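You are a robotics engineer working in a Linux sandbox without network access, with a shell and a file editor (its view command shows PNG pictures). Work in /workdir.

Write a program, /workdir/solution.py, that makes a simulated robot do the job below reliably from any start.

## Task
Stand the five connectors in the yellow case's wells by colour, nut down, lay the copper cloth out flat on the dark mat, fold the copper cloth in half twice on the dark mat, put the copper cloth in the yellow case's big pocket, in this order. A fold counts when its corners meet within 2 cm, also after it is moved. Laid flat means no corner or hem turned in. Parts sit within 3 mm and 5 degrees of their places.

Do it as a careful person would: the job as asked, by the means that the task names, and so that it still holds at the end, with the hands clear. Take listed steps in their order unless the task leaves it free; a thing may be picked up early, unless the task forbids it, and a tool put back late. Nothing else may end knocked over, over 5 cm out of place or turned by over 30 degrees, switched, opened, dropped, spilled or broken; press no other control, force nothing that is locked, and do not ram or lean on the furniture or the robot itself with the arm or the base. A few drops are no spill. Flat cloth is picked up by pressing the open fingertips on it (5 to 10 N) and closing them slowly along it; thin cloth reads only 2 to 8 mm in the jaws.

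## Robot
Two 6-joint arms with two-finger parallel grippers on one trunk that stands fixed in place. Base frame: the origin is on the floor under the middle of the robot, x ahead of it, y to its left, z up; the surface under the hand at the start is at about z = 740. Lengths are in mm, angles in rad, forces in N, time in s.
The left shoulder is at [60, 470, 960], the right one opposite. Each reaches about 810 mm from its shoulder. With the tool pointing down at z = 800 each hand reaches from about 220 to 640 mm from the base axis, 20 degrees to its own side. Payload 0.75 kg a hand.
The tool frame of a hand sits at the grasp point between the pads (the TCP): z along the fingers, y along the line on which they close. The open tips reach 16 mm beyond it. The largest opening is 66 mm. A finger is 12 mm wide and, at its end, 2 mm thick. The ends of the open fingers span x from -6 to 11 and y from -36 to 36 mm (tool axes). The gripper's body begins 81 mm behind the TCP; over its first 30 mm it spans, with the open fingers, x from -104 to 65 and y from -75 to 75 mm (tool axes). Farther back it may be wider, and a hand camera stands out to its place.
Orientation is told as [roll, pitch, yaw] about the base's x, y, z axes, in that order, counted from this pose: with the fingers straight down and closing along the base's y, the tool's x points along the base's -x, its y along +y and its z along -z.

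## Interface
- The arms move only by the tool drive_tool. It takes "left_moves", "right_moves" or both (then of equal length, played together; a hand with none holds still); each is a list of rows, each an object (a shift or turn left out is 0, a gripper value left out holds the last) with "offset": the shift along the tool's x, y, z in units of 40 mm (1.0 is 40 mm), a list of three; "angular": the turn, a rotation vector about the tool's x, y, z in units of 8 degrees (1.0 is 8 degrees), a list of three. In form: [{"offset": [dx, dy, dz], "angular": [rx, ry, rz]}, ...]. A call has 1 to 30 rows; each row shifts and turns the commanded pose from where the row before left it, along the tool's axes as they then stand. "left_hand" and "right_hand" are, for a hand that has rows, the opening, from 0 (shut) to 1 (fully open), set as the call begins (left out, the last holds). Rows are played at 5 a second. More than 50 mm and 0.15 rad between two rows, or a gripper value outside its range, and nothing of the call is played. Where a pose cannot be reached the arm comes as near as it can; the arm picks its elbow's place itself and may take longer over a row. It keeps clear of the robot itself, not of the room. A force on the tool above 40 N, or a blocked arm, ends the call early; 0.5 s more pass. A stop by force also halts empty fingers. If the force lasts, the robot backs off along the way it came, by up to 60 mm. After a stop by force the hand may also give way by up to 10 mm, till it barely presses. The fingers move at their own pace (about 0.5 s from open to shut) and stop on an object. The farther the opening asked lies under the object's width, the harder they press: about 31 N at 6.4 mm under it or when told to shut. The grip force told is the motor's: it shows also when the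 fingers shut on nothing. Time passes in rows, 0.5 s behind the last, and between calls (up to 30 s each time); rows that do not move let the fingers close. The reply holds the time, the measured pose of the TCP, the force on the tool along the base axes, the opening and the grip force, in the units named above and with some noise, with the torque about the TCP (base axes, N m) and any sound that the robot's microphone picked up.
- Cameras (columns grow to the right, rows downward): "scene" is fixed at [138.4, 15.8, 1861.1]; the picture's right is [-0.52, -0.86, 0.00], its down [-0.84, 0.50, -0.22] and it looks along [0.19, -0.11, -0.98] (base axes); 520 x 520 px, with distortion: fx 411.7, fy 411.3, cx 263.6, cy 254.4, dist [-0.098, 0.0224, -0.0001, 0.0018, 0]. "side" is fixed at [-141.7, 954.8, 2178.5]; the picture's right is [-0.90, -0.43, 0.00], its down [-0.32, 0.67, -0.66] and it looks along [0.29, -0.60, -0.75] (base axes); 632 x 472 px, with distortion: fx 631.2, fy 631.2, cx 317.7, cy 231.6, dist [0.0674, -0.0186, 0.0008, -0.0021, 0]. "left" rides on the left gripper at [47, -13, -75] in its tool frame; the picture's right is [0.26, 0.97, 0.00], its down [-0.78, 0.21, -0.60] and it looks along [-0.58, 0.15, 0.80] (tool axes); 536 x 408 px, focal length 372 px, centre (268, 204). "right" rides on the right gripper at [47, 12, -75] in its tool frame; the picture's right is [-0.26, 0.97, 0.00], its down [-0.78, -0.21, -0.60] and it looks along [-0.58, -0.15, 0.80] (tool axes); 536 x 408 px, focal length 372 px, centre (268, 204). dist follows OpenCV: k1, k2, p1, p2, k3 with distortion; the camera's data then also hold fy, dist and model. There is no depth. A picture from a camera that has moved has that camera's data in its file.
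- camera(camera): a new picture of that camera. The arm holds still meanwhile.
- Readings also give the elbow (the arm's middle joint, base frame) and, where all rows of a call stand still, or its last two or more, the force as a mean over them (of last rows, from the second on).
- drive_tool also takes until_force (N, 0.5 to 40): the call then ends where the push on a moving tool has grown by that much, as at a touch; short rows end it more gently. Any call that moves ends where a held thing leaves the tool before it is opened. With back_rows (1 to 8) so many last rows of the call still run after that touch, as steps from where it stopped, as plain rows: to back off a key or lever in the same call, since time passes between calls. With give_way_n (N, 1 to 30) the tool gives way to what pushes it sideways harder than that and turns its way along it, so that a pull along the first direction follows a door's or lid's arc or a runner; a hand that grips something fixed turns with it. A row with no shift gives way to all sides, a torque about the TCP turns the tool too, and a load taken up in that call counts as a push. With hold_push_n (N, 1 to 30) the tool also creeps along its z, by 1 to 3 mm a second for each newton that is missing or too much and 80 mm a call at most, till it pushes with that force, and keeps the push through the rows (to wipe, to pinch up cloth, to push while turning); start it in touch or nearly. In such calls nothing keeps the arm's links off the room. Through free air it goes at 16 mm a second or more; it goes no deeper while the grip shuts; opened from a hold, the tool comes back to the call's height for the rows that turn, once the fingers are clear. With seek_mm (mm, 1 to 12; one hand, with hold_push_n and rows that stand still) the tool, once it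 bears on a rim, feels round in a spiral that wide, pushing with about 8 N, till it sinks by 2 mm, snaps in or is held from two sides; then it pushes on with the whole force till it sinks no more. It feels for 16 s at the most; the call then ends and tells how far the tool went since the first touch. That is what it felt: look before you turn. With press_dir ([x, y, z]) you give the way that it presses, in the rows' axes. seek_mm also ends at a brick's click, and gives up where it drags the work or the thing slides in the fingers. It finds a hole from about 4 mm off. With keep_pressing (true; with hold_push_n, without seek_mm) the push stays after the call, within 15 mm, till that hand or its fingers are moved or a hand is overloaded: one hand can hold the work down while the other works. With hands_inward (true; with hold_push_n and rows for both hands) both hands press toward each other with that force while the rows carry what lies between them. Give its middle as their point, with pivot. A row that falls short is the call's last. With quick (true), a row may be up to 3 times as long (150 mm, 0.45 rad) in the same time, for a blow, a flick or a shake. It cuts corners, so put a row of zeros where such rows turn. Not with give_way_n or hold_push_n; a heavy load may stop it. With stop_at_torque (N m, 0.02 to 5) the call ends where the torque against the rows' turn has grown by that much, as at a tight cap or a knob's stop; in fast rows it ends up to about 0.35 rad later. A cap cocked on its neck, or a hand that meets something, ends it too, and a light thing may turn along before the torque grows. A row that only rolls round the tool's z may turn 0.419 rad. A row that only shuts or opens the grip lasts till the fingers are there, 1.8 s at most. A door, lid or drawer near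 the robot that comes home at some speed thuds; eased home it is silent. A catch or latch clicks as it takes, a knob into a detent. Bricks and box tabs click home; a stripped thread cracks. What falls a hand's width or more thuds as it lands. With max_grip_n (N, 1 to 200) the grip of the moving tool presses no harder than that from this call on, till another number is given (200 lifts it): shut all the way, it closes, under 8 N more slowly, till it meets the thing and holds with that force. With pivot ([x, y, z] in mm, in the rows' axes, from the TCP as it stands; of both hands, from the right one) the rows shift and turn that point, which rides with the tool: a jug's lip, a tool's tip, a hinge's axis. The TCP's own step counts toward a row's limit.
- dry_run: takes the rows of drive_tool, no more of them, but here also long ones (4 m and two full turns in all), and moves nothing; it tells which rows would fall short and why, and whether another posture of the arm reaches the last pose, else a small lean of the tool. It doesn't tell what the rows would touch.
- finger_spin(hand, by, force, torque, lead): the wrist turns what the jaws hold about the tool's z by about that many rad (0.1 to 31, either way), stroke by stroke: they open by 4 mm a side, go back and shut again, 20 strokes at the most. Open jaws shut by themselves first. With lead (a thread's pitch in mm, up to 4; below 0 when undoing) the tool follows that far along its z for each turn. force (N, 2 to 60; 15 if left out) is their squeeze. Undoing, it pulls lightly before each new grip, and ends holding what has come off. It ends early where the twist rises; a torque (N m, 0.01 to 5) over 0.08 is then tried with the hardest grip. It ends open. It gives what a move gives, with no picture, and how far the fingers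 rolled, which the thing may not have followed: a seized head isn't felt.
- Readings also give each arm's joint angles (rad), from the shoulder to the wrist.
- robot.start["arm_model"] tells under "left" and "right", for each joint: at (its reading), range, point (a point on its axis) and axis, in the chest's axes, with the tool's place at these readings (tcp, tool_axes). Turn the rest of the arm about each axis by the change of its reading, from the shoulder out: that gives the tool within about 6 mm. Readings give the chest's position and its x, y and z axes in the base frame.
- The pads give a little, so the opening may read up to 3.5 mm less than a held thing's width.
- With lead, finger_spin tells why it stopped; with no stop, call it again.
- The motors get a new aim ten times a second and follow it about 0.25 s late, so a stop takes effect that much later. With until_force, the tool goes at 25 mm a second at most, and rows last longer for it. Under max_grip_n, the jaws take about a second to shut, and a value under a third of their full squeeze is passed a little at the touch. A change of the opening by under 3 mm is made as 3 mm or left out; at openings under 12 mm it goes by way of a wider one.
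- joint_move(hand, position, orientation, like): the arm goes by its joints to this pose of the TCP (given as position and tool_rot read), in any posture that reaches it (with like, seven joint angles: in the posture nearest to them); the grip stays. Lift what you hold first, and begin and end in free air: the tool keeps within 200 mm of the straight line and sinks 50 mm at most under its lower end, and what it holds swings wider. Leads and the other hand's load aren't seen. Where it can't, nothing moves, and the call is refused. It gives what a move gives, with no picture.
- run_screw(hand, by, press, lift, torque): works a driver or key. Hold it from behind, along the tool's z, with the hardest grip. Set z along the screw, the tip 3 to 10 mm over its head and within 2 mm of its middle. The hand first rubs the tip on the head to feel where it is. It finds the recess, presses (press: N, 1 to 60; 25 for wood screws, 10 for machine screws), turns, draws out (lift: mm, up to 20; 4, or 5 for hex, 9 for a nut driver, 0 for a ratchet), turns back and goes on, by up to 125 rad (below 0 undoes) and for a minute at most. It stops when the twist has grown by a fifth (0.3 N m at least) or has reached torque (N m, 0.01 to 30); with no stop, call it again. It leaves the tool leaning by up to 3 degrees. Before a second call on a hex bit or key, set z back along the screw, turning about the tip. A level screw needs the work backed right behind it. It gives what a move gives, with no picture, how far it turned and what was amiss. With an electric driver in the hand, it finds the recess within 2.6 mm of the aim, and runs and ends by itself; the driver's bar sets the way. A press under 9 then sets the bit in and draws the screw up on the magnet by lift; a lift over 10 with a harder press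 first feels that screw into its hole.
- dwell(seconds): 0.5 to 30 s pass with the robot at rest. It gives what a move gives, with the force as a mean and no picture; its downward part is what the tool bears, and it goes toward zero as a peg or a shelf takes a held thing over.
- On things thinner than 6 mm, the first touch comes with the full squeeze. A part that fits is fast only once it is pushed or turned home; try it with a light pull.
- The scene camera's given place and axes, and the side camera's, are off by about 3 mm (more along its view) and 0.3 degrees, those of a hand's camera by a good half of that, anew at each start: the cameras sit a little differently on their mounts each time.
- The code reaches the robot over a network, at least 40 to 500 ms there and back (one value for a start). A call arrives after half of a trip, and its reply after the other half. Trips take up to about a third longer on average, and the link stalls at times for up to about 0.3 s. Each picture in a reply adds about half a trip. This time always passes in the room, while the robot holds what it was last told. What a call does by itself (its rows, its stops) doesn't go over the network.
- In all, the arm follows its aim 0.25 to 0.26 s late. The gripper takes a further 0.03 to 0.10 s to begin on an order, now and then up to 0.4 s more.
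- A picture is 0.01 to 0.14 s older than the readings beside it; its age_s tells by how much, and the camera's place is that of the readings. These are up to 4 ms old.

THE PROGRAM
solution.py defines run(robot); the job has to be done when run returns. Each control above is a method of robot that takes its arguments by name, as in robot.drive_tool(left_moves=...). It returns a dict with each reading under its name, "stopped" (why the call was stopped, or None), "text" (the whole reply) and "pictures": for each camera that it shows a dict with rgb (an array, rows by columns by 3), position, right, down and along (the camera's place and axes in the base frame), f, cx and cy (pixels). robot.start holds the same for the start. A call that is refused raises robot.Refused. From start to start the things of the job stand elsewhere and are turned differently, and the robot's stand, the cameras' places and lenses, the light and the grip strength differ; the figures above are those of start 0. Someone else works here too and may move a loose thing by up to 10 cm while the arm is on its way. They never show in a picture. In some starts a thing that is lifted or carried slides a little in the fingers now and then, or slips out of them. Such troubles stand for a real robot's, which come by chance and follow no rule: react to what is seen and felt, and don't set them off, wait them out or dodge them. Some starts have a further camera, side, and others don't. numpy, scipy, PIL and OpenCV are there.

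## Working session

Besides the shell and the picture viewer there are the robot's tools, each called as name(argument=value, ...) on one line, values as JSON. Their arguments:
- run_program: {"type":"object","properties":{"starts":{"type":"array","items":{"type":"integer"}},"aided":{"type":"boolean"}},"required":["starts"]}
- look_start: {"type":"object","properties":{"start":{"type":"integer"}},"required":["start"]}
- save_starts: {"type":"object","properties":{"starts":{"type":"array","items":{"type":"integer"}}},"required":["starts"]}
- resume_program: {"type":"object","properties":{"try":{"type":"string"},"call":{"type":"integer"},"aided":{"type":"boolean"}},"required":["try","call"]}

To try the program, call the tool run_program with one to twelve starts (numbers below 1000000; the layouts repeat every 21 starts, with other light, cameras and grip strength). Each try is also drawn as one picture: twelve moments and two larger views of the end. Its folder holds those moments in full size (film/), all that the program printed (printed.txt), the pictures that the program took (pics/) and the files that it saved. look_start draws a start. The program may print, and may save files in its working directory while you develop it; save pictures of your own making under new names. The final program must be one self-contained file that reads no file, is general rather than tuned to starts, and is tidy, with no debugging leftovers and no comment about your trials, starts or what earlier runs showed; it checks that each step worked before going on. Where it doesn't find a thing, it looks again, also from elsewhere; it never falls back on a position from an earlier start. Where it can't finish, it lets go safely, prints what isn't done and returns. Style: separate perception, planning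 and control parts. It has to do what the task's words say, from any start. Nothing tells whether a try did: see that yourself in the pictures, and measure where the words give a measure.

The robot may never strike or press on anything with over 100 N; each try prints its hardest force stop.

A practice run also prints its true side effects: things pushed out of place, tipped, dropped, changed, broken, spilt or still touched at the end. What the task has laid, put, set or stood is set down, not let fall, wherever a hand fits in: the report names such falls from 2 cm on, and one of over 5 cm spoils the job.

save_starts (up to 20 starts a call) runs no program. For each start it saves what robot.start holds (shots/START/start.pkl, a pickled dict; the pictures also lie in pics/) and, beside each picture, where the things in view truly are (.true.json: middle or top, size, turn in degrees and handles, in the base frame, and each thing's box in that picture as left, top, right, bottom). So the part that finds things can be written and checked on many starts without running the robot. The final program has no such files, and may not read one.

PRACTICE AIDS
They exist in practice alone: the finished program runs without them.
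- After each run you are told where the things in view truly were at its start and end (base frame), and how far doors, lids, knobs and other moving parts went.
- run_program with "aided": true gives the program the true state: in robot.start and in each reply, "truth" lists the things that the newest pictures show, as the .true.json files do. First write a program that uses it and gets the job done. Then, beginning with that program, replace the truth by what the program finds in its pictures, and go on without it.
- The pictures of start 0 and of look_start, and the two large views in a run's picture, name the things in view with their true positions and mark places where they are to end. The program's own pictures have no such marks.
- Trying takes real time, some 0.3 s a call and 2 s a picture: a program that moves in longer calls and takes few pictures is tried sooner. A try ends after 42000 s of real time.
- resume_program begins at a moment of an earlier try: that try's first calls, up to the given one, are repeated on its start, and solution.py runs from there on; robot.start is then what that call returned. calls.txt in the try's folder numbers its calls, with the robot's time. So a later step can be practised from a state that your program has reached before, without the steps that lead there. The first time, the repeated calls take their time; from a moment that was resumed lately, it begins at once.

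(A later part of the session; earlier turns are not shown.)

```bash
cd /workdir/src; sed -n 300,345p 80_cloth.py; cat 90_packing.py; cat 60_survey.py
```

```text
    def put_down(self, hand):
        self.release({hand: raised(self.rig.pose(hand), MAT_Z + self.LAY_HEIGHT - self.tips(hand)[2])})

    def open_out(self, shape):
        """From a heap by way of a roll and a triangle, which show the corners one after the other."""
        tip, x = best_tip(self.arms["left"], shape), self.roll_line()
        for tries_left in (2, 1, 0):
            if not self.held:
                self.take({"left": tip})
            self.draw_out(shape.middle, x)
            shape = self.shape()
            tip = shape.farthest((0.0, -1.0))
            if hangs_over(shape, self.job.mat):
                x += 45
                continue
            if norm(tip.xy - self.tips("left")[:2]) > self.FULL_ROLL or not tries_left:
                break
            self.put_down("left")
        self.take({"right": tip})
        corner = self.lay_triangle()
        neighbours = [tip for tip in self.shape().tips()
                      if -55 < norm(tip.xy - corner.xy) - CLOTH_SIDE < 35 and tip.xy[0] < corner.xy[0] - 120]
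        if not neighbours:
            raise Setback("no second corner shows")
        self.take({"left": neighbours[0]})
        self.lay_by_edge()

    def draw_out(self, start, x):
        """Hangs the cloth from the left hand and draws it out to the left: a corner ends up as its tail."""
        hold, leftward = self.held["left"], way(np.pi / 2)
        yaw_as_it_lay, hold.face = hold.yaw + hold.turn(leftward), OTHER_FACE
        if abs(yaw_as_it_lay) < abs(hold.yaw + hold.turn(leftward)):
            hold.face = SAME_FACE

        def station(xy, height, share=1.0):
            return self.station({"left": xy}, height, {"left": share * hold.turn(leftward)})

        self.carry([self.lift_off(["left"]), station(start, 250, 0.4), station((x + 20, 180), 475, 0.8),
                    station((x, -75), 470)], pace=30, rest=4)
        self.carry([station((x, y), height) for y, height in ((-55, 390), (95, 250), (300, 60), (385, 30))], pace=24)

    def lay_triangle(self):
        """Lifts the roll by both ends and lays it so that its loose corners point to the robot.

        The right hand keeps its corner. Gives where that lies.
        """


# ======================================================================================
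# The order of the steps
# ======================================================================================

class Packing:
    """Looks at the cloth and takes the step that its state calls for, till it lies folded in the pocket."""

    MOST_STEPS = 90
    # After this many seconds the cloth is not spread anew, but packed as it has come out.
    PATIENCE = 1600.0
    FOLD_SLACK = 13.0
    # How far apart the corners may look: to need no more care, after the first fold, and after the second.
    NEAT, STRIP_SPREAD, PACKET_SPREAD = 11.0, 15.0, 16.5

    def __init__(self, job):
        self.job, self.spreading, self.folding = job, Spreading(job), Folding(job)
        self.history, self.faults = [], set()

    def last(self, *steps):
        return bool(self.history) and self.history[-1] in steps

    def twice(self, step):
        return self.history[-2:] == [step] * 2

    def late(self):
        return self.job.clock() > self.PATIENCE

    def accepts(self, good, fault):
        """Whether to go on from a result: if it is good, or if it is too late for another."""
        if not good and self.late():
            self.faults.add(fault)
        return good or self.late()

    def in_pocket(self, shape):
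        return self.last(self.folding.stow) and beyond_pocket(shape, self.job.case) < 6

    def packed(self, shape):
        return self.in_pocket(shape) and self.accepts(self.folding.look_at_stack(shape) < self.PACKET_SPREAD,
                                                      "the corners of the second fold do not meet")

    def step_for_packet(self, shape):
        folding, half = self.folding, CLOTH_SIDE / 2
        if self.last(folding.quarter):
            return folding.square_up
        if self.last(folding.stow):
            return None if self.in_pocket(shape) else folding.stow
        spread = folding.look_at_stack(shape)
        wanted = self.PACKET_SPREAD if self.last(folding.draw_top) else self.NEAT
        if spread > wanted and folding.stack.offset[0] < -7 and not self.twice(folding.draw_top):
            return folding.draw_top
        good = spread < self.PACKET_SPREAD and measures(shape, half, half, self.FOLD_SLACK)
        return folding.stow if self.accepts(good, "the corners of the second fold do not meet") else None

    def step_for_strip(self, shape):
        good = self.folding.look_at_strip(shape) < self.STRIP_SPREAD
        return self.folding.quarter if self.accepts(good, "the corners of the first fold do not meet") else None

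    def step_for_square(self, shape):
        corners = self.spreading.look_at_corners(shape)
        if turned_in(corners, NEAT_CORNERS) and not self.last(self.spreading.smooth):
            return self.spreading.smooth
        good = not turned_in(corners, FLAT_CORNERS)
        return self.folding.halve if self.accepts(good, "a corner of the cloth was turned in") else None

    def step_onward(self, shape):
        """The step that goes on from cloth of that shape; None if it has to be spread anew."""
        folding, half = self.folding, CLOTH_SIDE / 2
        if self.last(folding.quarter, folding.square_up, folding.draw_top, folding.stow):
            if measures(shape, half, half, 40):
                return self.step_for_packet(shape)
        if self.last(folding.halve, folding.quarter) and measures(shape, half, CLOTH_SIDE, self.FOLD_SLACK):
            return self.step_for_strip(shape)
        if is_square(shape) and lies_ready(shape, self.job.mat):
            return self.step_for_square(shape)
        return None

    def step_anew(self, shape):
        """The step that spreads cloth of that shape anew."""
        spreading, folding = self.spreading, self.folding
        if shape.share > 0.68:
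            return spreading.lay_again
        folded = self.last(folding.halve, folding.quarter, folding.square_up, folding.draw_top, folding.stow)
        stuck = folded or self.twice(spreading.open_out) or not best_tip(self.job.rig.arms["left"], shape)
        return spreading.fetch if stuck else spreading.open_out

    def run(self):
        """Gives what is amiss with the cloth in the end."""
        for _ in range(self.MOST_STEPS):
            shape = self.spreading.shape()
            try:
                if self.packed(shape):
                    return sorted(self.faults)
                step = self.step_onward(shape)
                if step is None or self.twice(step):
                    if self.late():
                        break
                    step = self.step_anew(shape)
                self.job.report(f"{step.__name__}: the cloth covers {shape.share:.0%} of its size")
                self.history.append(step)
                step(shape)
            except Setback as trouble:
                self.job.report(trouble)
                self.spreading.let_go()
        return ["the cloth does not lie folded twice in the pocket"]


def do_job(job):
    """Gives what is not done."""
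    job.survey()
    undone = [f"the {name} connector is not in its well" for name in Seating(job).run()]
    job.find_landmarks()
    return undone + Packing(job).run()


def run(robot):
    job = Job(robot)
    try:
        undone = do_job(job)
    except Setback as trouble:
        undone = [f"the job was broken off: {trouble}"]
        job.rig.still(HANDS, 2, gaps=dict.fromkeys(HANDS, FULL_GAP))
    job.park(*HANDS)
    job.report("not done: " + "; ".join(undone) if undone else "done")


# ======================================================================================
# The job
# ======================================================================================

PARK = {"left": pose((170, 690), 1020, 0.6), "right": pose((170, -690), 1020, -0.6)}
OUTLOOK = {"left": pose((260, 220), 1120, -0.4), "right": pose((260, -300), 1120, 0.2)}

# Places from which the hands look at the landmarks: offset, height, yaw, lean (degrees).
SURVEY_VIEWS = {
    "right": [("case", (-170, 0), 1030, 0, (0, 0)), ("case", (-120, 0), 880, 0, (0, 0)),
              ("case", (-100, 60), 900, -55, (0, 0)), ("case", (-60, -20), 960, 10, (-22, 0)),
              ("case", (-110, -70), 900, 65, (0, 0)), ("mat", (-130, -200), 1000, 45, (0, 0)),
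              ("mat", (-110, -60), 900, 130, (10, 15)), ("mat", (-60, -70), 940, 55, (12, 16)),
              ("mat", (60, -120), 890, -40, (20, 15))],
    "left": [("mat", (-160, 140), 1030, -40, (0, 0)), ("mat", (-100, 200), 900, 0, (0, 0)),
             ("mat", (60, 170), 870, 5, (22, -12)), ("mat", (-60, 50), 950, -80, (10, -20)),
             ("mat", (-120, -30), 890, -90, (12, -30)), ("mat", (-110, 130), 890, -140, (0, 0)),
             ("mat", (-130, 150), 880, 100, (0, 0))],
}


class Job:
    """What all steps share: the robot, where the mat and the case are, and how the hands hold the cloth."""

    def __init__(self, robot):
        self.rig = Rig(robot)
        self.mat = self.case = None
        self.touch = np.array([2.0, 2.0])
        self.held = {}

    def clock(self):
        return self.rig.readings["clock"]

    def report(self, text):
        print(f"{self.clock():5.0f} s: {text}")

    def park(self, *hands):
        """Takes the hands up and out of the fixed cameras' way."""
        rig = self.rig
        paths = {}
        for hand in hands:
            now = rig.pose(hand)
            if norm(now[:3] - PARK[hand][:3]) > 40:
                clear = now if now[2] > 900 else rig.arms[hand].reaching(now[:2], 890, now[3], now[4:])
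                paths[hand] = [clear, PARK[hand]]
        if paths and rig.glide(paths, pace=45):
            for hand in [*paths] * 2:
                rig.glide({hand: [PARK[hand]]}, pace=30)

    def overviews(self, free=HANDS):
        """Pictures of the bench from one place after another, with the free hands out of the way."""
        self.park(*free)
        for camera in self.rig.fixed_cameras:
            yield self.rig.look(camera)
        for hand in free:
            self.rig.glide({hand: [OUTLOOK[hand]]}, pace=45, rest=1)
            view = self.rig.look(hand)
            self.park(hand)
            yield view

    def first_seen(self, find, what, free=HANDS):
        for view in self.overviews(free):
            found = find(view)
            if found is not None:
                return found
        raise Setback(f"the {what} is not to be seen")

    def find_landmarks(self):
        """Finds the mat and the case again, in case they have been moved."""
        scene = next(self.overviews())
        for name, place in (("mat", find_mat(scene)), ("case", find_case(scene))):
            if place is not None and norm(place[:2] - getattr(self, name)[:2]) > 4:
                setattr(self, name, place)

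    def learn_tone(self, camera, view):
        """Takes a camera's colour cast from its first good view of the mat."""
        tone = None if camera in self.rig.tones else view.tone_on(self.mat)
        if tone:
            self.rig.tones[camera] = tone
            view.set_tone(tone)

    def survey(self):
        """Finds the mat and the case, and measures each arm's errors against them."""
        rig = self.rig
        self.mat = self.first_seen(find_mat, "mat")
        scene = rig.look("scene")
        self.learn_tone("scene", scene)
        self.case = self.first_seen(find_case, "case")
        survey = Survey(rig.arms, self.mat, self.case)
        survey.add("scene", scene, 0.9 * DEG)
        for hand in HANDS:
            doubt = 9 * DEG
            for landmark, offset, z, yaw, lean in SURVEY_VIEWS[hand]:
                goal = pose(getattr(survey, landmark)[:2] + offset, z, yaw * DEG, np.array(lean) * DEG)
                if rig.arms[hand].joints_for(goal) is None:
                    continue
                rig.glide({hand: [goal]}, pace=45, rest=1)
                view = rig.look(hand)
                self.learn_tone(hand, view)
                if survey.add(hand, view, doubt):
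                    survey.solve()
                    doubt = 2.7 * DEG
            self.park(hand)
        self.mat, self.case, rig.scene_twist = survey.mat, survey.case, survey.scene_twist
```

```bash
cd /workdir/src; cat 35_cloth.py 40_planning.py
```

```text
# ======================================================================================
# Perception: the cloth
# ======================================================================================

TABLE = Plan((150, -660), (740, 640), 1.5)
SEEN_WIDER = 5.0


class Tip:
    """A pointed place on the cloth's outline.

    flaw is how far it is from a square corner, rise how high it stands over the table.
    """

    def __init__(self, xy, outward, flaw=0.0, rise=0.0):
        self.xy, self.outward, self.flaw, self.rise = np.asarray(xy, float), unit(outward), flaw, rise

    def shifted(self, by):
        return Tip(self.xy + by, self.outward, self.flaw, self.rise)

    def inside(self, depth):
        return self.shifted(-depth * self.outward)

    def flat(self):
        """The tip as it would lie if it were not raised."""
        return Tip(self.xy + min(self.rise ** 2 / 40, self.rise) * self.outward, self.outward, self.flaw)


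def copper_map(view, grid, z):
    """Where on a grid of points at that height the picture shows copper cloth."""
    pixels = view.project(at_height(grid, z))
    chroma = view.sample(view.chroma, pixels)
    redness = chroma[..., 0] - 0.45 * chroma[..., 1]
    seen = view.shows(pixels, none_of(DARK, RED, YELLOW))
    slate = ndimage.maximum_filter(view.labels == SLATE, 7)
    mask = seen & (redness > np.where(view.pick(slate, pixels, False), 0.14, 0.17))
    return cv2.morphologyEx(mask.astype(np.uint8), cv2.MORPH_OPEN, np.ones((3, 3)))


class Shape:
    """The cloth's outline from above, as points STEP mm apart, anticlockwise."""

    STEP = 2.0

    def __init__(self, contour):
        if cv2.contourArea(contour.astype(np.float32), True) < 0:
            contour = contour[::-1]
        contour = ndimage.gaussian_filter1d(contour, 1.2, axis=0, mode="wrap")
        closed = np.vstack([contour, contour[:1]])
        run = np.r_[0, np.cumsum(norm(np.diff(closed, axis=0)))]
        stations = np.arange(0, run[-1], self.STEP)
        self.points = np.stack([np.interp(stations, run, closed[:, k]) for k in (0, 1)], 1)
        moments = cv2.moments(self.points.astype(np.float32))
        self.share = moments["m00"] / CLOTH_SIDE ** 2
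        self.middle = np.array([moments["m10"], moments["m01"]]) / moments["m00"]

    @staticmethod
    def seen_in(view):
        """The largest patch of cloth on the table, or None."""
        contours, _ = cv2.findContours(copper_map(view, TABLE.xy, MAT_Z + 2), cv2.RETR_EXTERNAL, cv2.CHAIN_APPROX_NONE)
        largest = max(contours, key=cv2.contourArea, default=None)
        if largest is None or cv2.contourArea(largest) * TABLE.cell ** 2 < 0.05 * CLOTH_SIDE ** 2:
            return None
        return Shape(TABLE.to_xy(largest[:, 0]))

    def stretch(self, index, first, last):
        """The points from first to last mm along the outline from a point."""
        steps = np.arange(round(first / self.STEP), round(last / self.STEP) + 1)
        return self.points[(index + steps) % len(self.points)]

    def tip_at(self, index, leg=40):
        legs = [self.stretch(index, -leg, -8)[::-1], self.stretch(index, 8, leg)]
        ways = [unit(part[-4:].mean(0) - part[:4].mean(0)) for part in legs]
        bends = [np.abs((part - part.mean(0)) @ left_of(along)).max() for part, along in zip(legs, ways)]
        angle = wrap(heading(ways[0]) - heading(ways[1]) - np.pi) + np.pi
        normals = left_of(np.array(ways))
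        point = self.points[index]
        offsets = [(part.mean(0) - point) @ normal for part, normal in zip(legs, normals)]
        blunt = norm(np.linalg.lstsq(normals, offsets, rcond=0.1)[0])
        flaw = sum(bends) + max(0.0, blunt - 3) + 20 * abs(angle - np.pi / 2)
        outward = unit(point - self.stretch(index, -24, 24).mean(0))
        return Tip(point + 2.5 * outward, outward, flaw)

    def tips(self):
        """All pointed places, the most like a corner first."""
        before, after = (np.roll(self.points, k, 0) for k in (8, -8))
        bulge = ((self.points - before) * -left_of(unit(after - before))).sum(1)
        peaks = (bulge == ndimage.maximum_filter1d(bulge, 15, mode="wrap")) & (bulge > 4)
        return sorted((self.tip_at(index) for index in np.flatnonzero(peaks)), key=lambda tip: tip.flaw)

    def farthest(self, direction):
        return self.tip_at(int((self.points @ direction).argmax()))

    def core(self):
        """A place deep inside it, toward the near left."""
        places = Plan(self.points.min(0), self.points.max(0), 10.0).xy.reshape(-1, 2)
        return min(places, key=lambda xy: max(self.beyond(xy), -65) + 0.03 * (xy[0] - xy[1]))

    def box(self):
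        """The corners of the tightest rectangle round it, anticlockwise."""
        corners = cv2.boxPoints(cv2.minAreaRect(self.points.astype(np.float32))).astype(float)
        return corners[np.argsort(heading((corners - corners.mean(0)).T))]

    def corners(self):
        """The tips toward the rectangle's corners."""
        box = self.box()
        return [self.farthest(unit(box[k] - box[k - 1]) + unit(box[k] - box[k - 3])) for k in range(4)]

    def frame(self):
        """Where the outer lines of its four sides meet, anticlockwise from the near right."""
        box = self.box()
        normals, offsets = [], []
        for a, b in zip(np.roll(box, 1, 0), box):
            along = unit(b - a)
            run, depth = (self.points - a) @ along, (self.points - a) @ left_of(along)
            near = (depth < 45) & (np.abs(run / norm(b - a) - 0.5) < 0.38)
            run, depth, line = run[near], depth[near], np.zeros(2)
            for slack in (20, 10, 5, 3, 3) * int(near.sum() > 10):
                miss = depth - np.polyval(line, run)
                line = np.polyfit(run, depth, 1, w=1 / np.hypot(1, np.maximum(miss, -0.3 * miss) * 2 / slack))
            normals.append(left_of(along) - line[0] * along)
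            offsets.append(normals[-1] @ a + line[1])
        return np.array([np.linalg.solve([normals[k], normals[k - 3]], [offsets[k], offsets[k - 3]]) for k in range(4)])

    def beyond(self, xy):
        """How far a point lies outside the outline (below 0: inside)."""
        return -cv2.pointPolygonTest(self.points.astype(np.float32), (float(xy[0]), float(xy[1])), True)

    def dents(self, least):
        """Places where the outline falls short of its frame by more than that, the deepest first."""
        corners = self.frame()
        border = np.vstack([np.linspace(a, b, 40, endpoint=False) for a, b in zip(corners, np.roll(corners, -1, 0))])
        depths = np.array([self.beyond(xy) for xy in border])
        dents = []
        for k in np.argsort(-depths):
            if depths[k] > least and all(norm(border[k] - dent.xy) > 65 for dent in dents):
                inner = self.points[norm(self.points - border[k]) < depths[k] + 2].mean(0)
                dents.append(Tip(inner, border[k] - inner, flaw=depths[k]))
        return dents


def side_middles(corners):
    """The middles of a frame's sides with their ways outward: right, far, left, near."""
    middles = (corners + np.roll(corners, -1, 0)) / 2
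    return [Tip(middles[k], middles[k] - middles[k - 2]) for k in range(4)]


def frame_tips(corners):
    """A frame's corners with their ways outward: near right, far right, far left, near left."""
    return [Tip(corners[k], unit(corners[k] - corners[k - 1]) + unit(corners[k] - corners[k - 3])) for k in range(4)]


def side_lengths(corners):
    return norm(np.roll(corners, -1, 0) - corners)


def tip_near(view, tip, z, slack):
    """The tip as a hand's camera shows it from close by; None if it isn't within slack."""
    plan = Plan(tip.xy - 25 - slack, tip.xy + 25 + slack, 0.75)
    offsets = plan.xy[copper_map(view, plan.xy, z + tip.rise) > 0] - tip.xy
    along, across = offsets @ tip.outward, offsets @ left_of(tip.outward)
    near = (np.abs(across) < max(16, 0.7 * slack)) & (along > -10 - slack)
    if near.sum() < 40:
        return None
    reach = along[near] - 0.15 * np.abs(across[near])
    offset = offsets[near][reach > reach.max() - 0.8].mean(0)
    return tip.shifted(offset) if norm(offset) < slack else None


def tip_in_space(inner, outer, tip, z, slack):
    """The tip with its rise, from a view from over the cloth and one from over the tip."""
    first, second = (tip_near(view, Tip(tip.xy, tip.outward, tip.flaw), z, slack) for view in (inner, outer))
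    if first is None or second is None:
        return second
    slopes = [(seen.xy - view.eye[:2]) / (view.eye[2] - z) for seen, view in ((first, inner), (second, outer))]
    rise = np.clip((first.xy - second.xy) @ tip.outward / ((slopes[0] - slopes[1]) @ tip.outward), 0, 30)
    return Tip(second.xy - rise * slopes[1], tip.outward, tip.flaw, rise)


def hem_near(view, spot, z, slack=25):
    """The spot moved onto the hem as a hand's camera shows it; None if no hem is within slack."""
    runs, across = np.arange(-slack, slack, 0.5), np.arange(-22, 22.1, 2)
    grid = spot.xy + runs[None, :, None] * spot.outward + across[:, None, None] * left_of(spot.outward)
    ends = [runs[line > 0].max() for line in copper_map(view, grid, z) if line.any()]
    if len(ends) < 8 or np.median(ends) > slack - 2:
        return None
    return spot.shifted(np.median(ends) * spot.outward)


def lies_at(view, hem, z):
    """Whether cloth lies on the mat just inside that place of a hem."""
    runs, across = np.arange(4, 14, 0.5), np.arange(-12, 12.1, 1)
    grid = hem.xy - runs[None, :, None] * hem.outward + across[:, None, None] * left_of(hem.outward)
    return copper_map(view, grid, z).mean() > 0.5


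def bluntness(view, corner, z):
    """By how much a corner of the flat cloth is cut off, as a hand's camera shows it."""
    plan = Plan(corner.xy - 60, corner.xy + 60, 0.75)
    points = plan.xy[copper_map(view, plan.xy, z) > 0]
    if not len(points):
        return 60.0
    slant = 0.6
    right, ahead, left = ((points @ turned(corner.outward, angle)).max() for angle in (-slant, 0.0, slant))
    return ((right + left) / 2 / np.cos(slant) - ahead) / np.tan(slant)


def innermost_line(shade):
    """The thin dark line that crosses all rows of a grey picture nearest to its plain first columns.

    Gives its column in each row.
    """
    slopes = np.arange(-2, 3)
    curvatures = [ndimage.gaussian_filter(shade, 1.6, order=order) for order in ((2, 0), (1, 1), (0, 2))]
    gains = []
    for slope in slopes:
        a, b = unit((-slope, 1))
        ridge = a * a * curvatures[0] + 2 * a * b * curvatures[1] + b * b * curvatures[2]
        ridge = sum(np.roll(ridge, (k, k * slope), (0, 1)) for k in range(-int(7 * b), int(7 * b) + 1))
        grain = 1.48 * np.median(np.abs(ridge[:, :60])) + 1e-6
        strength = np.clip(ridge / grain - 1.7, -1, 1.2) * np.exp((200 - np.arange(shade.shape[1])) / 80)
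        gains.append(strength - 0.25 * (abs(slope) != 1))
    total, steps = np.zeros(shade.shape[1]), []
    for gain in np.swapaxes(gains, 0, 1):
        options = gain + [ndimage.shift(total, slope, order=0, cval=-1e9) for slope in slopes]
        total = options.max(0)
        steps.append(slopes[options.argmax(0)])
    columns = [int(total.argmax())]
    for step in steps[:0:-1]:
        columns.append(columns[-1] - step[columns[-1]])
    return columns[::-1]


class Stack:
    """The free corners of the folded cloth from close by: the top layer's, and those that show under it.

    spread is how far apart they lie, offset the way from the top one to the others.
    """

    def __init__(self, view, corner, z):
        across, along = np.arange(-50, 50.1, 0.5), np.arange(-115, 20, 0.5)
        grid = corner.xy + across[:, None, None] * left_of(corner.outward) + along[None, :, None] * corner.outward
        shade = view.sample(view.logs.mean(-1), view.project(at_height(grid, z + 6)))
        edge = grid[np.arange(len(grid)), innermost_line(shade)]
        reach = ndimage.gaussian_filter1d(edge @ corner.outward, 2)
        self.top = edge[reach > reach.max() - 0.7].mean(0)

        chroma = view.sample(cv2.GaussianBlur(view.chroma, (0, 0), 1), view.project(at_height(grid, z + 2)))
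        alike = norm(chroma - np.median(chroma[:, :60], (0, 1))) < 0.4
        patches = ndimage.label(ndimage.binary_opening(alike, np.ones((3, 3))))[0]
        cloth = grid[patches == np.bincount(patches[:, :60].ravel()).argmax()]
        lower = np.array([cloth[(cloth @ turned(corner.outward, angle)).argmax()] for angle in (-0.45, 0.45)])
        self.offset = lower.mean(0) - self.top
        self.spread = max(*norm(lower - self.top), norm(lower[0] - lower[1]))


# ======================================================================================
# Planning
# ======================================================================================

def finger_room(p, gap, posts):
    """The least distance from the fingers, which widen upward, to posts [x, y, top, radius]."""
    x, y, z = moved(np.linalg.inv(frame_of(p)), posts[:, :3]).T
    rise = np.maximum(TIP - z, 0)
    beside = np.maximum(np.abs(x) - 10 - 0.3 * rise, 0)
    behind = np.maximum(np.abs(y) - gap / 2 - 3 - 0.22 * rise, np.maximum(gap / 2 - np.abs(y), -5))
    room = np.where(beside > 0, np.hypot(beside, np.maximum(behind, 0)), behind) - posts[:, 3]
    return np.min(room[z < TIP + 3], initial=100.0)


def roomiest(arm, poses, gap, posts, dislike):
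    """Of the poses that the arm has, also higher up, the one that leaves the fingers most room; or None."""
    for p in sorted(poses, key=lambda p: dislike(p) - min(finger_room(p, gap, posts), 16)):
        if arm.takes(p) and arm.joints_for(raised(p, 90)) is not None:
            return p
    return None


def standing_grip(arm, connector, foot, gap, posts):
    """The pose that takes a standing connector from above. Near the robot's plate it leans inward."""
    bearing, z = arm.bearing(foot), foot[2] + connector.grip_height
    poses = []
    for yaw in bearing + np.arange(-100, 101, 5) * DEG:
        lean = min(0.0, most_lean_ahead(at_height(foot, z - TIP), yaw) - 0.03) / max(np.cos(yaw), 0.1)
        poses += [pose(foot, z, yaw, lean * way(yaw))] * int(lean > -0.35)
    return roomiest(arm, poses, gap, posts, lambda p: 2 * abs(p[3] - bearing) + 20 * norm(p[4:]))


def lying_grip(arm, connector, where, gap, posts, leans):
    """The pose that takes a lying connector across its body, leaning toward its nut by one of the leans."""
    middle, nutward = connector.middle(where), unit(-where[:2, 2])
    bearing = arm.bearing(middle)
    poses = []
    for way_round, lean, roll, aside in itertools.product((1, -1), leans, (0, -0.2, 0.2), range(-6, 7, 2)):
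        if way_round * lean > -0.5:
            yaw = bearing + wrap(heading(way_round * nutward) - bearing)
            z = middle[2] - connector.radius + 2.5 + FINGER_HALF * abs(np.sin(lean)) + gap / 2 * abs(roll)
            across = left_of(nutward)
            poses.append(by_tips(pose(middle[:2] + aside * across, z, yaw, lean * nutward + roll * across)))

    def dislike(p):
        off = moved(np.linalg.inv(frame_of(p)), middle)
        return abs(p[3] - bearing) + 0.3 * abs(off[1]) + 20 * abs(p[4:] @ left_of(nutward)) + 3 * abs(p[4:] @ nutward)

    return roomiest(arm, poses, gap, posts, dislike)


def holding_poses(arm, held, where, height=0.0):
    """Poses that bring a held thing into that frame, turned any way about the vertical through it at that height."""
    pivot = frame(np.eye(3), moved(where, height * UP))
    return [pose_of(pivot @ twist(np.r_[yaw * UP, 0, 0, 0]) @ np.linalg.inv(pivot) @ where @ np.linalg.inv(held),
                    arm.bearing(pivot[:2, 3])) for yaw in np.arange(0, 360, 5) * DEG]


def low_path(start, end, posts):
    """A way for a connector's foot, round the posts if that lets it stay lower. Gives its turning point and height."""
    def height(via):
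        points = np.vstack([np.linspace(start, via, 30), np.linspace(via, end, 30)])
        near = norm(posts[:, None, :2] - points).min(1) < posts[:, 3] + 28
        return max(CASE_RIM_Z, posts[near, 2].max(initial=0.0)) + 18

    vias = [(start + end) / 2] + [end + (-50, dy) for dy in (0, -30, 30)] + [end + (55, dy) for dy in (0, -60, 60)]
    via = min(vias, key=lambda via: height(via) + 0.03 * (norm(via - start) + norm(end - via)))
    return via, height(via)


def pinch_pose(arm, tip, z, depth, tilt=0.0, liked_lean=0.0):
    """Fingers that close on the tip's outward line, depth mm inside it, the outer one lower by tilt.

    Both fingertips have to bear, so the hand may only lean across that line, on which it then
    sets their lower edges. Where that is not enough to reach, the line is turned.
    """
    xy = tip.xy - depth * tip.outward
    bearing = arm.bearing(xy)
    swing = wrap(heading(tip.outward) + np.pi / 2 - bearing, np.pi)
    for share in np.arange(1, -0.01, -0.05):
        yaw = bearing + share * swing
        closing = left_of(way(yaw)) * np.sign(left_of(way(yaw)) @ tip.outward)
        for lean in sorted(np.arange(-0.36, 0.76, 0.03), key=lambda lean: abs(lean - liked_lean)):
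            edge = FINGER_HALF * np.clip(lean / 0.1, -1, 1)
            p = by_tips(pose(xy + edge * way(yaw), z + edge * np.sin(lean), yaw, lean * way(yaw) - tilt * closing))
            if arm.takes(p) and arm.joints_for(raised(p, 55)) is not None:
                return p
    return None


def ridge_pose(arm, spot, z, liked_lean):
    """Fingers that close across the spot's outward line, and so raise a ridge along it."""
    return pinch_pose(arm, Tip(spot.xy, left_of(spot.outward)), z, 0.0, liked_lean=liked_lean)


def pinch_cost(arm, tip):
    """How awkward the tip is for this arm, in rad of leaning and turning."""
    p = pinch_pose(arm, tip, MAT_Z, 11)
    if p is None:
        return np.inf
    return norm(p[4:]) + 2 * abs(way(p[3]) @ tip.outward)


def share_out(arms, tips):
    """Gives two tips to the hands. Returns how awkward that is, and which hand takes which."""
    spots = dict(zip(HANDS, sorted(tips, key=lambda tip: -tip.xy[1])))
    across = unit(spots["left"].xy - spots["right"].xy)[1]
    return sum(pinch_cost(arms[hand], spots[hand]) for hand in HANDS) + 1 - across, spots


def turns_over(spots, shape):
    """Whether cloth that is lifted by these tips and drawn toward the robot lands on its other face."""
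    return left_of(spots["left"].xy - spots["right"].xy) @ (shape.middle - spots["right"].xy) > 0


def best_edge(arms, pairs, shape):
    """Of pairs of neighbouring corners, the one to lay the cloth by. Turning it over undoes curls."""
    def cost(pair):
        awkward, spots = share_out(arms, pair)
        return 10 * awkward + pair[0].flaw + pair[1].flaw - 10 * turns_over(spots, shape)

    return share_out(arms, min(pairs, key=cost))[1]


def best_tip(arm, shape):
    """The tip of a heap that looks most like a free corner; None if the arm reaches none."""
    costs = {tip: tip.flaw + 8 * pinch_cost(arm, tip) + 0.1 * tip.xy.sum() for tip in shape.tips()[:6]}
    return min((tip for tip in costs if np.isfinite(costs[tip])), key=costs.get, default=None)


MOST_DENT = 13.0
# How blunt the corners may look, from the near right on: to need no smoothing, and to pass after it.
NEAT_CORNERS, FLAT_CORNERS = (9, 5, 5, 9), (9, 7, 7, 9)


def turned_in(corners, limits):
    """Where those corners are bent that are blunter than their limits."""
    return [Tip(tip.inside(tip.flaw + 4).xy, tip.outward, flaw=tip.flaw + 4)
            for tip, limit in zip(corners, limits) if tip.flaw > limit]


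def cloth_place(mat):
    """Where the middle of the flat cloth should be: on the mat, and in good reach of both hands."""
    return np.array([np.clip(432, mat[0] - 32, mat[0] + 25), mat[1] + 19])


def strip_place(mat):
    """Where the middle of the first fold should be: on the mat, and with room for both hands side by side."""
    return np.array([469.0, np.clip(-20, mat[1] - 34, mat[1] + 34)])


def hangs_over(shape, mat):
    """Whether the cloth reaches the bench's near edge, which runs just outside the mat."""
    return shape.points[:, 0].min() < mat[0] - MAT_HALF - 34


def is_square(shape):
    """Whether all of the cloth lies open, but for its corners."""
    corners = shape.frame()
    hems_whole = all(norm(corners - dent.xy).min() < 45 for dent in shape.dents(MOST_DENT))
    return shape.share > 0.94 and side_lengths(corners).min() > CLOTH_SIDE - 16 and hems_whole


def lies_ready(shape, mat):
    """Whether the open cloth lies on the mat, straight and in reach."""
    corners = shape.frame()
    askew = heading(corners[1] + corners[2] - corners[0] - corners[3])
    return (np.abs(unplaced(mat, corners)).max() < MAT_HALF + 2 and abs(askew) < 10 * DEG
            and norm(shape.middle - cloth_place(mat)) < 35 and corners[:, 0].min() > 240)


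def measures(shape, length, width, slack):
    """Whether the cloth fills a rectangle with these sides along x and y. Layers that miss each other lengthen them."""
    corners = shape.frame()
    filled = shape.share * CLOTH_SIDE ** 2 / cv2.contourArea(corners.astype(np.float32))
    excess = side_lengths(corners) - SEEN_WIDER - [length, width] * 2
    return filled > 0.88 and excess.min() > -32 and excess.max() < slack


def pocket_entry(case):
    """The middle of the pocket's wall on the mat's side, pointing into the pocket."""
    inward = way(case[2] - np.pi / 2)
    return Tip(placed(case, POCKET_MIDDLE) - CASE_HALF[1] * inward, inward)


def packet_place(case):
    """Where the near end of the second fold should lie: in reach, and nearly in line with the pocket."""
    entry, y = pocket_entry(case).xy, -70.0
    return np.array([np.clip(entry[0] - CLOTH_SIDE / 4 - 0.35 * (y - entry[1]), 325, 390), y])


def beyond_pocket(shape, case):
    """How far the cloth reaches beyond the pocket's floor."""
    return (np.abs(unplaced(case, shape.points) - POCKET_MIDDLE) - POCKET_HALF).max()
```

```bash
cd /workdir/src; cat 50_control.py 70_seating.py
```

```text
# ======================================================================================
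# Control: the robot's calls, in true poses
# ======================================================================================

OUT_OF_REACH = "out of reach"


class Rig:
    """Moves the hands and takes pictures, with the arms' errors taken out."""

    MAX_ROWS = 30

    def __init__(self, robot):
        self.robot = robot
        self.readings = {key: value for key, value in robot.start.items() if key != "pictures"}
        chest = np.array(self.readings["chest position"])
        self.arms = {hand: Arm(self.readings["arm_model"][hand], chest) for hand in HANDS}
        self.aims = {hand: self.read_frame(hand) for hand in HANDS}
        self.fixed_cameras = [camera for camera in ("scene", "side") if camera in robot.start.get("pictures", {})]
        self.tones = {}
        self.scene_twist = np.zeros(6)

    def call(self, control, **arguments):
        try:
            reply = getattr(self.robot, control)(**arguments)
        except self.robot.Refused as refusal:
            raise Setback(f"a call was refused: {refusal}") from refusal
        self.readings.update({key: value for key, value in reply.items() if key != "pictures"})
        return reply

    def joints(self, hand):
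        return np.array(self.readings[hand + "_joint angles"])[Arm.JOINTS]

    def read_frame(self, hand):
        rotation = Rotation.from_euler("xyz", self.readings[hand + "_tool_rot"]).as_matrix()
        return frame(rotation @ FINGERS_DOWN, self.readings[hand + "_position"])

    def tool(self, hand):
        return self.arms[hand].correction(self.joints(hand)) @ self.read_frame(hand)

    def pose(self, hand):
        tool = self.tool(hand)
        return pose_of(tool, self.arms[hand].bearing(tool[:3, 3]) - self.joints(hand)[5] * self.arms[hand].roll_sign)

    def lag(self, hand):
        """The twist from where the hand was told to be to where it is."""
        return twist_of(np.linalg.inv(self.aims[hand]) @ self.read_frame(hand))

    def gap(self, hand):
        return self.readings[hand + "_finger_gap"]

    def look(self, camera):
        view = View(self.call("camera", camera=camera)["pictures"][camera], self.tones.get(camera))
        if camera in HANDS:
            view.joints, view.tool, view.gap = self.joints(camera), self.tool(camera), self.gap(camera)
            view.frame = self.arms[camera].true_camera(view.joints, view.read_frame)
        elif camera == "scene":
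            view.frame = view.read_frame @ twist(self.scene_twist)
        return view

    def rows(self, hand, poses, start, longest=1.0):
        """Rows that lead from the read frame start through the true poses."""
        arm, q, rows = self.arms[hand], self.joints(hand), []
        for p in poses:
            solved = arm.joints_for(p, 0.0)
            q = q if solved is None else solved
            goal = np.linalg.inv(arm.correction(q)) @ frame_of(p)
            step = np.linalg.inv(start) @ goal
            shift, rotvec = step[:3, 3], rotvec_of(step[:3, :3])
            shift = shift * min(1.0, longest * 49 / max(norm(shift), 1e-9))
            rotvec = rotvec * min(1.0, longest * 0.148 / max(norm(rotvec), 1e-9))
            rows.append(np.r_[rotvec, shift])
            start = start @ twist(rows[-1])
        return rows

    @staticmethod
    def moves(rows):
        return {hand + "_moves": [{"offset": (s[3:] / 40).tolist(), "angular": (s[:3] / (8 * DEG)).tolist()}
                                  for s in steps] for hand, steps in rows.items()}

    def drive(self, rows, gaps=None, **options):
        """Plays rows (hand: list of twists in the tool's axes). Gives why it stopped, or None."""
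        count = len(next(iter(rows.values())))
        for first in range(0, count, self.MAX_ROWS):
            part = {hand: steps[first:first + self.MAX_ROWS] for hand, steps in rows.items()}
            arguments = self.moves(part)
            if first == 0:
                arguments.update({hand + "_hand": float(gap / FULL_GAP) for hand, gap in (gaps or {}).items()})
            reply = self.call("drive_tool", **arguments, **options)
            stopped = reply["stopped"] or (OUT_OF_REACH if OUT_OF_REACH in reply["text"] else None)
            for hand, steps in part.items():
                for step in steps:
                    self.aims[hand] = self.aims[hand] @ twist(step)
                if stopped or norm(self.lag(hand)[3:]) > 45:
                    self.aims[hand] = self.read_frame(hand)
                elif "hold_push_n" in options:
                    self.aims[hand] = self.aims[hand] @ frame(np.eye(3), self.lag(hand)[5] * UP)
            if stopped:
                return stopped
        return None

    def glide(self, paths, pace=35.0, gaps=None, rest=0, heed=0.2, **options):
        """Leads the hands through their poses (hand: list of poses), pace mm a row.

        heed: the share of the joints' present lag that the way makes up for.
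        """
        paths = {hand: [self.pose(hand), *path] for hand, path in paths.items()}
        legs = {hand: list(zip(path, path[1:])) for hand, path in paths.items()}
        poses = {hand: [] for hand in paths}
        for leg in zip(*legs.values()):
            count = max(max(norm(b[:3] - a[:3]) / pace, norm(b[3:] - a[3:]) / min(0.125, pace / 150))
                        for a, b in leg)
            count = max(1, int(np.ceil(count - 0.2)))
            for hand, (a, b) in zip(paths, leg):
                poses[hand] += [a + (b - a) * (k + 1) / count for k in range(count)]
        for hand in paths:
            self.aims[hand] = self.aims[hand] @ twist(heed * self.lag(hand))
        rows = {hand: self.rows(hand, poses[hand], self.aims[hand]) + [np.zeros(6)] * rest
                for hand in paths}
        return self.drive(rows, gaps, **options)

    def settle(self, goals, **options):
        """A short step to the goals (hand: pose) that makes up for the joints' present lag."""
        stopped = self.glide({hand: [goal] for hand, goal in goals.items()}, pace=5, heed=0.75, **options)
        if stopped and stopped != OUT_OF_REACH:
            raise Setback("the way is blocked")

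    def descend(self, goals, heights, offset=raised, **options):
        """Comes down on the goals step by step. The joints keep turning one way, so their lag is steady."""
        for height in heights:
            self.settle({hand: offset(goal, height) for hand, goal in goals.items()}, **options)

    def slide(self, hand, start, finish, push):
        """Moves the pressing hand from one pose to the other, and makes up for what friction holds back."""
        for _ in range(3):
            frames = [frame_of(p) for p in np.linspace(start, finish, int(norm(finish[:2] - start[:2]) / 10) + 2)]
            self.drive({hand: steps_through(frames)}, hold_push_n=push)
            start = np.r_[self.pose(hand)[:2], finish[2:]]
            if norm(finish[:2] - start[:2]) < 3:
                break

    def still(self, hands, count, gaps=None, **options):
        return self.drive({hand: [np.zeros(6)] * count for hand in hands}, gaps, **options)


# ======================================================================================
# Control: the connectors
# ======================================================================================

class Seating:
    """Stands the connectors in their wells with the right hand."""

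    HAND = "right"
    HOVER_Z = 872.0
    MOST_STEPS = 22
    # Places to look from: offset in the case's frame, yaw (degrees).
    LOOKOUTS = [((-215, 50), 0), ((-200, -130), 0), ((-110, -190), -20), ((-170, -30), -60),
                ((-170, -30), 60), ((-230, 110), 50), ((-210, -220), -40), ((-20, -170), 20),
                ((-90, 20), 0), ((-150, 170), 20), ((-160, 260), 70), ((-20, 190), 30),
                ((20, -40), 0), ((-130, -290), -60), ((-190, 170), 120), ((-190, -140), -120)]
    # The lean with which a lying connector is taken; turned upright, it leaves the hand leaning the other way.
    RIGHTING_LEAN = 47 * DEG
    # How far the hand hovers toward its camera's side, so that all of a lying connector is in the picture.
    INTO_VIEW = 25.0

    def __init__(self, job):
        self.job, self.rig, self.arm = job, job.rig, job.rig.arms[self.HAND]
        self.loose = {}
        self.seated = set()
        self.held = None

    def well(self, connector):
        return placed(self.job.case, WELLS[connector.name])

    def posts(self, but):
        """What stands in the way, as rows of [x, y, top, radius]."""
        walls = Outline.box(CASE_HALF, CASE_RIM_Z, 70, 0, 0).at(self.job.case).points
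        pocket_edge = np.linspace(SQUARE[0], SQUARE[3], 50) * POCKET_HALF + POCKET_MIDDLE
        step = at_height(placed(self.job.case, pocket_edge), RING_Z)
        posts = [[*point, 1.0] for point in np.vstack([walls, step])]
        for name, other in CONNECTORS.items():
            if other is not but and name in self.seated:
                posts += other.posts(frame(np.eye(3), at_height(self.well(other), WELL_FLOOR_Z)))
            elif other is not but and name in self.loose:
                posts += other.posts(self.loose[name][0])
        return np.array(posts)

    def glide(self, *poses, **options):
        if self.rig.glide({self.HAND: poses}, **options) not in (None, OUT_OF_REACH):
            raise Setback("the hand was stopped on its way")

    def go_over(self, goal, **options):
        """Takes the empty hand to a pose above everything on the table, rising first."""
        now = self.rig.pose(self.HAND)
        above = raised(goal, max(0, self.HOVER_Z - 10 - goal[2]))
        self.glide(raised(now, max(0, min(above[2], 900) - now[2])), above, goal, rest=1, **options)

    def note(self, view):
        """Takes from a picture where the connectors are that are not yet known to be seated."""
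        for name in sorted(set(CONNECTORS) - self.seated):
            connector = CONNECTORS[name]
            if connector.in_well(view, self.well(connector)) is not None:
                self.seated.add(name)
                self.loose.pop(name, None)
                continue
            found = connector.find(view, self.job.mat, self.job.case)
            if found and found[1] > self.loose.get(name, (None, 0))[1]:
                self.loose[name] = found

    def look_round(self, sure):
        """Looks from one place after another till that share of each connector's edges has shown."""
        self.loose = {}
        for offset, yaw in self.LOOKOUTS:
            lookout = self.arm.reaching(placed(self.job.case, offset), 970, yaw * DEG)
            self.go_over(lookout, pace=45, gaps={self.HAND: FULL_GAP})
            self.note(self.rig.look(self.HAND))
            if sum(share > sure for _, share in self.loose.values()) + len(self.seated) == len(CONNECTORS):
                break

    def spot(self, connector):
        """Looks again at a loose connector. Gives its frame."""
        view, last_seen = self.rig.look(self.HAND), self.loose[connector.name][0]
        if not connector.upright(last_seen) and connector.in_well(view, self.well(connector)) is not None:
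            self.seated.add(connector.name)
            raise Setback(f"the {connector.name} connector is in its well already")
        found = connector.find(view, self.job.mat, self.job.case, last_seen)
        if not found or connector.upright(found[0]) != connector.upright(last_seen):
            raise Setback(f"the {connector.name} connector is not where it was")
        self.loose[connector.name] = found
        return found[0]

    def pick_up(self, connector, gap, plan):
        """Grips a loose connector in the pose that plan gives for its frame."""
        rig, hand = self.rig, self.HAND
        where = self.loose[connector.name][0]
        for _ in range(4):
            grip = plan(where)
            if grip is None:
                raise Setback(f"the {connector.name} connector is out of reach")
            hover = backed(grip, self.HOVER_Z - grip[2])
            if not connector.upright(where):
                hover[:3] += self.INTO_VIEW * frame_of(grip)[:3, 0]
            self.go_over(hover, pace=40, gaps={hand: FULL_GAP})
            before, where = where, self.spot(connector)
            if norm(connector.middle(where) - connector.middle(before)) < 6:
                break
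        grip[:2] += (connector.middle(where) - connector.middle(before))[:2]
        clear = max(post[2] for post in connector.posts(where)) + TIP + 12 - grip[2]
        self.glide(backed(grip, clear + 10), pace=12, gaps={hand: gap}, heed=0.5)
        rig.descend({hand: grip}, [clear], backed)
        before, where = where, self.spot(connector)
        if norm(connector.middle(where) - connector.middle(before)) > 6:
            raise Setback(f"the {connector.name} connector has been moved")
        grip[:2] += (connector.middle(where) - connector.middle(before))[:2]
        rig.descend({hand: grip}, np.linspace(clear, 0, 5)[1:], backed)
        rig.still([hand], 4, gaps={hand: 0}, max_grip_n=200)
        if connector.upright(where):
            where = frame(turn(grip[3] * UP), where[:3, 3])
        self.held = np.linalg.inv(rig.tool(hand)) @ where
        self.held[1, 3] -= connector.middle(self.held)[1]
        del self.loose[connector.name]
        self.check_hold(connector)

    def check_hold(self, connector):
        if self.rig.gap(self.HAND) < connector.radius:
            self.held = None
            raise Setback(f"the {connector.name} connector is not in the fingers")

    def lowest(self, connector, p):
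        """The height of the held connector's lowest point when the hand has that pose."""
        where = frame_of(p) @ self.held
        return min(moved(where, [0 * UP, connector.length * UP])[:, 2]) - connector.radius * norm(where[:2, 2])

    def carry(self, connector, goal):
        """Carries the connector, as low as it safely can, to over the goal."""
        rig, hand = self.rig, self.HAND
        now = rig.pose(hand)
        via, height = low_path(now[:2], goal[:2], self.posts(connector))
        if not connector.upright(rig.tool(hand) @ self.held):
            height = self.posts(connector)[:, 2].max() + 25
        start, end = (raised(p, height - self.lowest(connector, p)) for p in (now, goal))
        self.glide(raised(start, 6), pace=12)
        if rig.pose(hand)[2] < start[2] - 5:
            rig.settle({hand: raised(start, 6)})
        between = (start + end) / 2
        self.glide(np.r_[via, between[2:]], end, pace=20, rest=1)
        self.check_hold(connector)

    def let_go(self, gap):
        """Opens and draws the fingers back."""
        self.rig.still([self.HAND], 3, gaps={self.HAND: gap})
        self.held = None
        now = self.rig.pose(self.HAND)
        self.glide(backed(now, 55), raised(backed(now, 55), max(0, self.HOVER_Z - backed(now, 55)[2])), pace=25, rest=1)

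    def set_down(self, connector, upright):
        """Puts the held connector on a free spot of the mat; if lying, across the arm's line, to be taken again."""
        spot = at_height(placed(self.job.mat, (-35, -80)), MAT_Z)
        bearing = self.arm.bearing(spot)
        where = frame(np.eye(3), spot) if upright else connector.lying(spot, 0.0)
        poses = holding_poses(self.arm, self.held, where, connector.side_height)
        poses = [p for p in poses if abs(p[3] - bearing) < 2.3]

        def dislike(p):
            nutward = -(frame_of(p) @ self.held)[:2, 2]
            return 0.2 * abs(p[3] - bearing) - min(self.arm.slack(p), 70) / 20 - 2 * nutward @ way(bearing - 1.2)

        goal = roomiest(self.arm, poses, 0.0, self.posts(connector), dislike)
        if goal is None:
            raise Setback("there is no place to set the connector down")
        self.carry(connector, goal)
        self.glide(raised(goal, 28), pace=12)
        self.rig.descend({self.HAND: goal}, [18, 9, 3, -2])
        self.loose[connector.name] = (self.rig.tool(self.HAND) @ self.held, 0.5)
        self.let_go(2 * connector.radius + 24)

    def stand_up(self, connector):
        """Stands a lying connector up, after laying it where the leaning hand has room."""
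        gap, posts = 2 * connector.radius + 14, self.posts(connector)

        def leaning(where):
            return lying_grip(self.arm, connector, where, gap, posts, [self.RIGHTING_LEAN])

        def steep(where):
            return lying_grip(self.arm, connector, where, gap, posts, np.arange(-0.3, 0.31, 0.1))

        where = self.loose[connector.name][0]
        middle = connector.middle(where)
        roomy = norm(posts[:, :2] - middle[:2]).min() > 125 and leaning(where) is not None
        self.pick_up(connector, gap, leaning if roomy else steep)
        self.set_down(connector, roomy)

    def over_well(self, connector, yaw):
        """The hand's pose, at that yaw, that has the nut upright at the mouth of the well."""
        poses = holding_poses(self.arm, self.held, frame(np.eye(3), at_height(self.well(connector), RING_Z)))
        return min(poses, key=lambda p: abs(p[3] - yaw))

    def aim(self, connector):
        """Looks at the held connector and at the wells."""
        self.check_hold(connector)
        view = self.rig.look(self.HAND)
        self.held = connector.held(view, self.held)
        case = case_near(view, self.job.case)
        if case is None:
            raise Setback("the wells are not where they were")
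        self.job.case = case

    def depth(self):
        return RING_Z - (self.rig.tool(self.HAND) @ self.held)[2, 3]

    def line_up(self, connector, yaw):
        """Brings the nut to just above the well's mouth. Gives the pose at the mouth."""
        rig, hand = self.rig, self.HAND
        for _ in range(3):
            heights = [height for height in (50, 36, 26, 18) if height < 3 - self.depth()]
            rig.descend({hand: self.over_well(connector, yaw)}, heights[-3:])
            self.aim(connector)
            mouth = self.over_well(connector, yaw)
            rig.descend({hand: mouth}, [12, 7, 3])
            if norm(rig.pose(hand)[:2] - mouth[:2]) < 1.5:
                break
            self.glide(raised(mouth, 30), pace=15, heed=0.0)
        return mouth

    def press_home(self):
        """Pushes lightly till the nut sinks no more; at the rim it feels for the hole. Gives whether it is home."""
        depth, sought = self.depth(), False
        for _ in range(8):
            self.rig.still([self.HAND], 5, hold_push_n=5)
            before, depth = depth, self.depth()
            if depth - before < 1:
                if depth > 8 or sought:
                    break
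                sought = True
                self.rig.still([self.HAND], 3, hold_push_n=6, seek_mm=4)
        return depth > 18

    def put_in(self, connector):
        """Carries the connector to its well, lowers it to the floor and lets go."""
        rig, hand, gap = self.rig, self.HAND, 2 * connector.radius + 14
        now, posts = rig.pose(hand), self.posts(connector)
        seats = holding_poses(self.arm, self.held, frame(np.eye(3), at_height(self.well(connector), WELL_FLOOR_Z)))
        bearing = self.arm.bearing(self.well(connector))
        seats = [p for p in seats if abs(p[3] - bearing) < 1.8]
        seat = roomiest(self.arm, seats, gap, posts, lambda p: 2 * abs(p[3] - now[3]))
        if seat is None:
            raise Setback("the wells are out of reach")
        self.carry(connector, seat)
        for _ in range(3):
            mouth = self.line_up(connector, seat[3])
            rig.descend({hand: mouth}, [-3])
            if self.press_home():
                self.check_hold(connector)
                return self.let_go(gap)
            self.glide(raised(mouth, 42), pace=12)
        raise Setback(f"the {connector.name} connector does not go into its well")

    def seat(self, connector):
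        gap, posts = 2 * connector.radius + 18, self.posts(connector)
        self.pick_up(connector, gap, lambda where: standing_grip(self.arm, connector, where[:3, 3], gap, posts))
        self.put_in(connector)
        self.rig.still([self.HAND], 1, gaps={self.HAND: FULL_GAP})
        if connector.in_well(self.rig.look(self.HAND), self.well(connector)) is None:
            raise Setback(f"the {connector.name} connector is not to be seen in its well")
        self.seated.add(connector.name)

    def recover(self, connector):
        """Sets down what the hand still holds, and looks where everything is."""
        try:
            if self.held is not None:
                self.check_hold(connector)
                self.set_down(connector, connector.upright(self.rig.tool(self.HAND) @ self.held))
        except Setback:
            pass
        self.let_go(min(FULL_GAP, self.rig.gap(self.HAND) + 12))
        self.job.find_landmarks()
        self.look_round(0.72)

    def run(self):
        """Gives the names of the connectors that could not be seated."""
        failures, searches = dict.fromkeys(CONNECTORS, 0), 0
        for _ in range(self.MOST_STEPS):
            missing = [name for name in CONNECTORS if name not in self.seated and failures[name] < 6]
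            waiting = [name for name in missing if name in self.loose]
            if not missing or (not waiting and searches == 3):
                break
            connector = CONNECTORS[min(waiting or missing, key=failures.get)]
            try:
                if waiting:
                    step = self.seat if connector.upright(self.loose[connector.name][0]) else self.stand_up
                    self.job.report(f"{step.__name__} {connector.name}")
                    step(connector)
                else:
                    searches += 1
                    self.look_round(0.65)
            except Setback as trouble:
                self.job.report(trouble)
                failures[connector.name] += 1
                self.recover(connector)
        return sorted(set(CONNECTORS) - self.seated)
```

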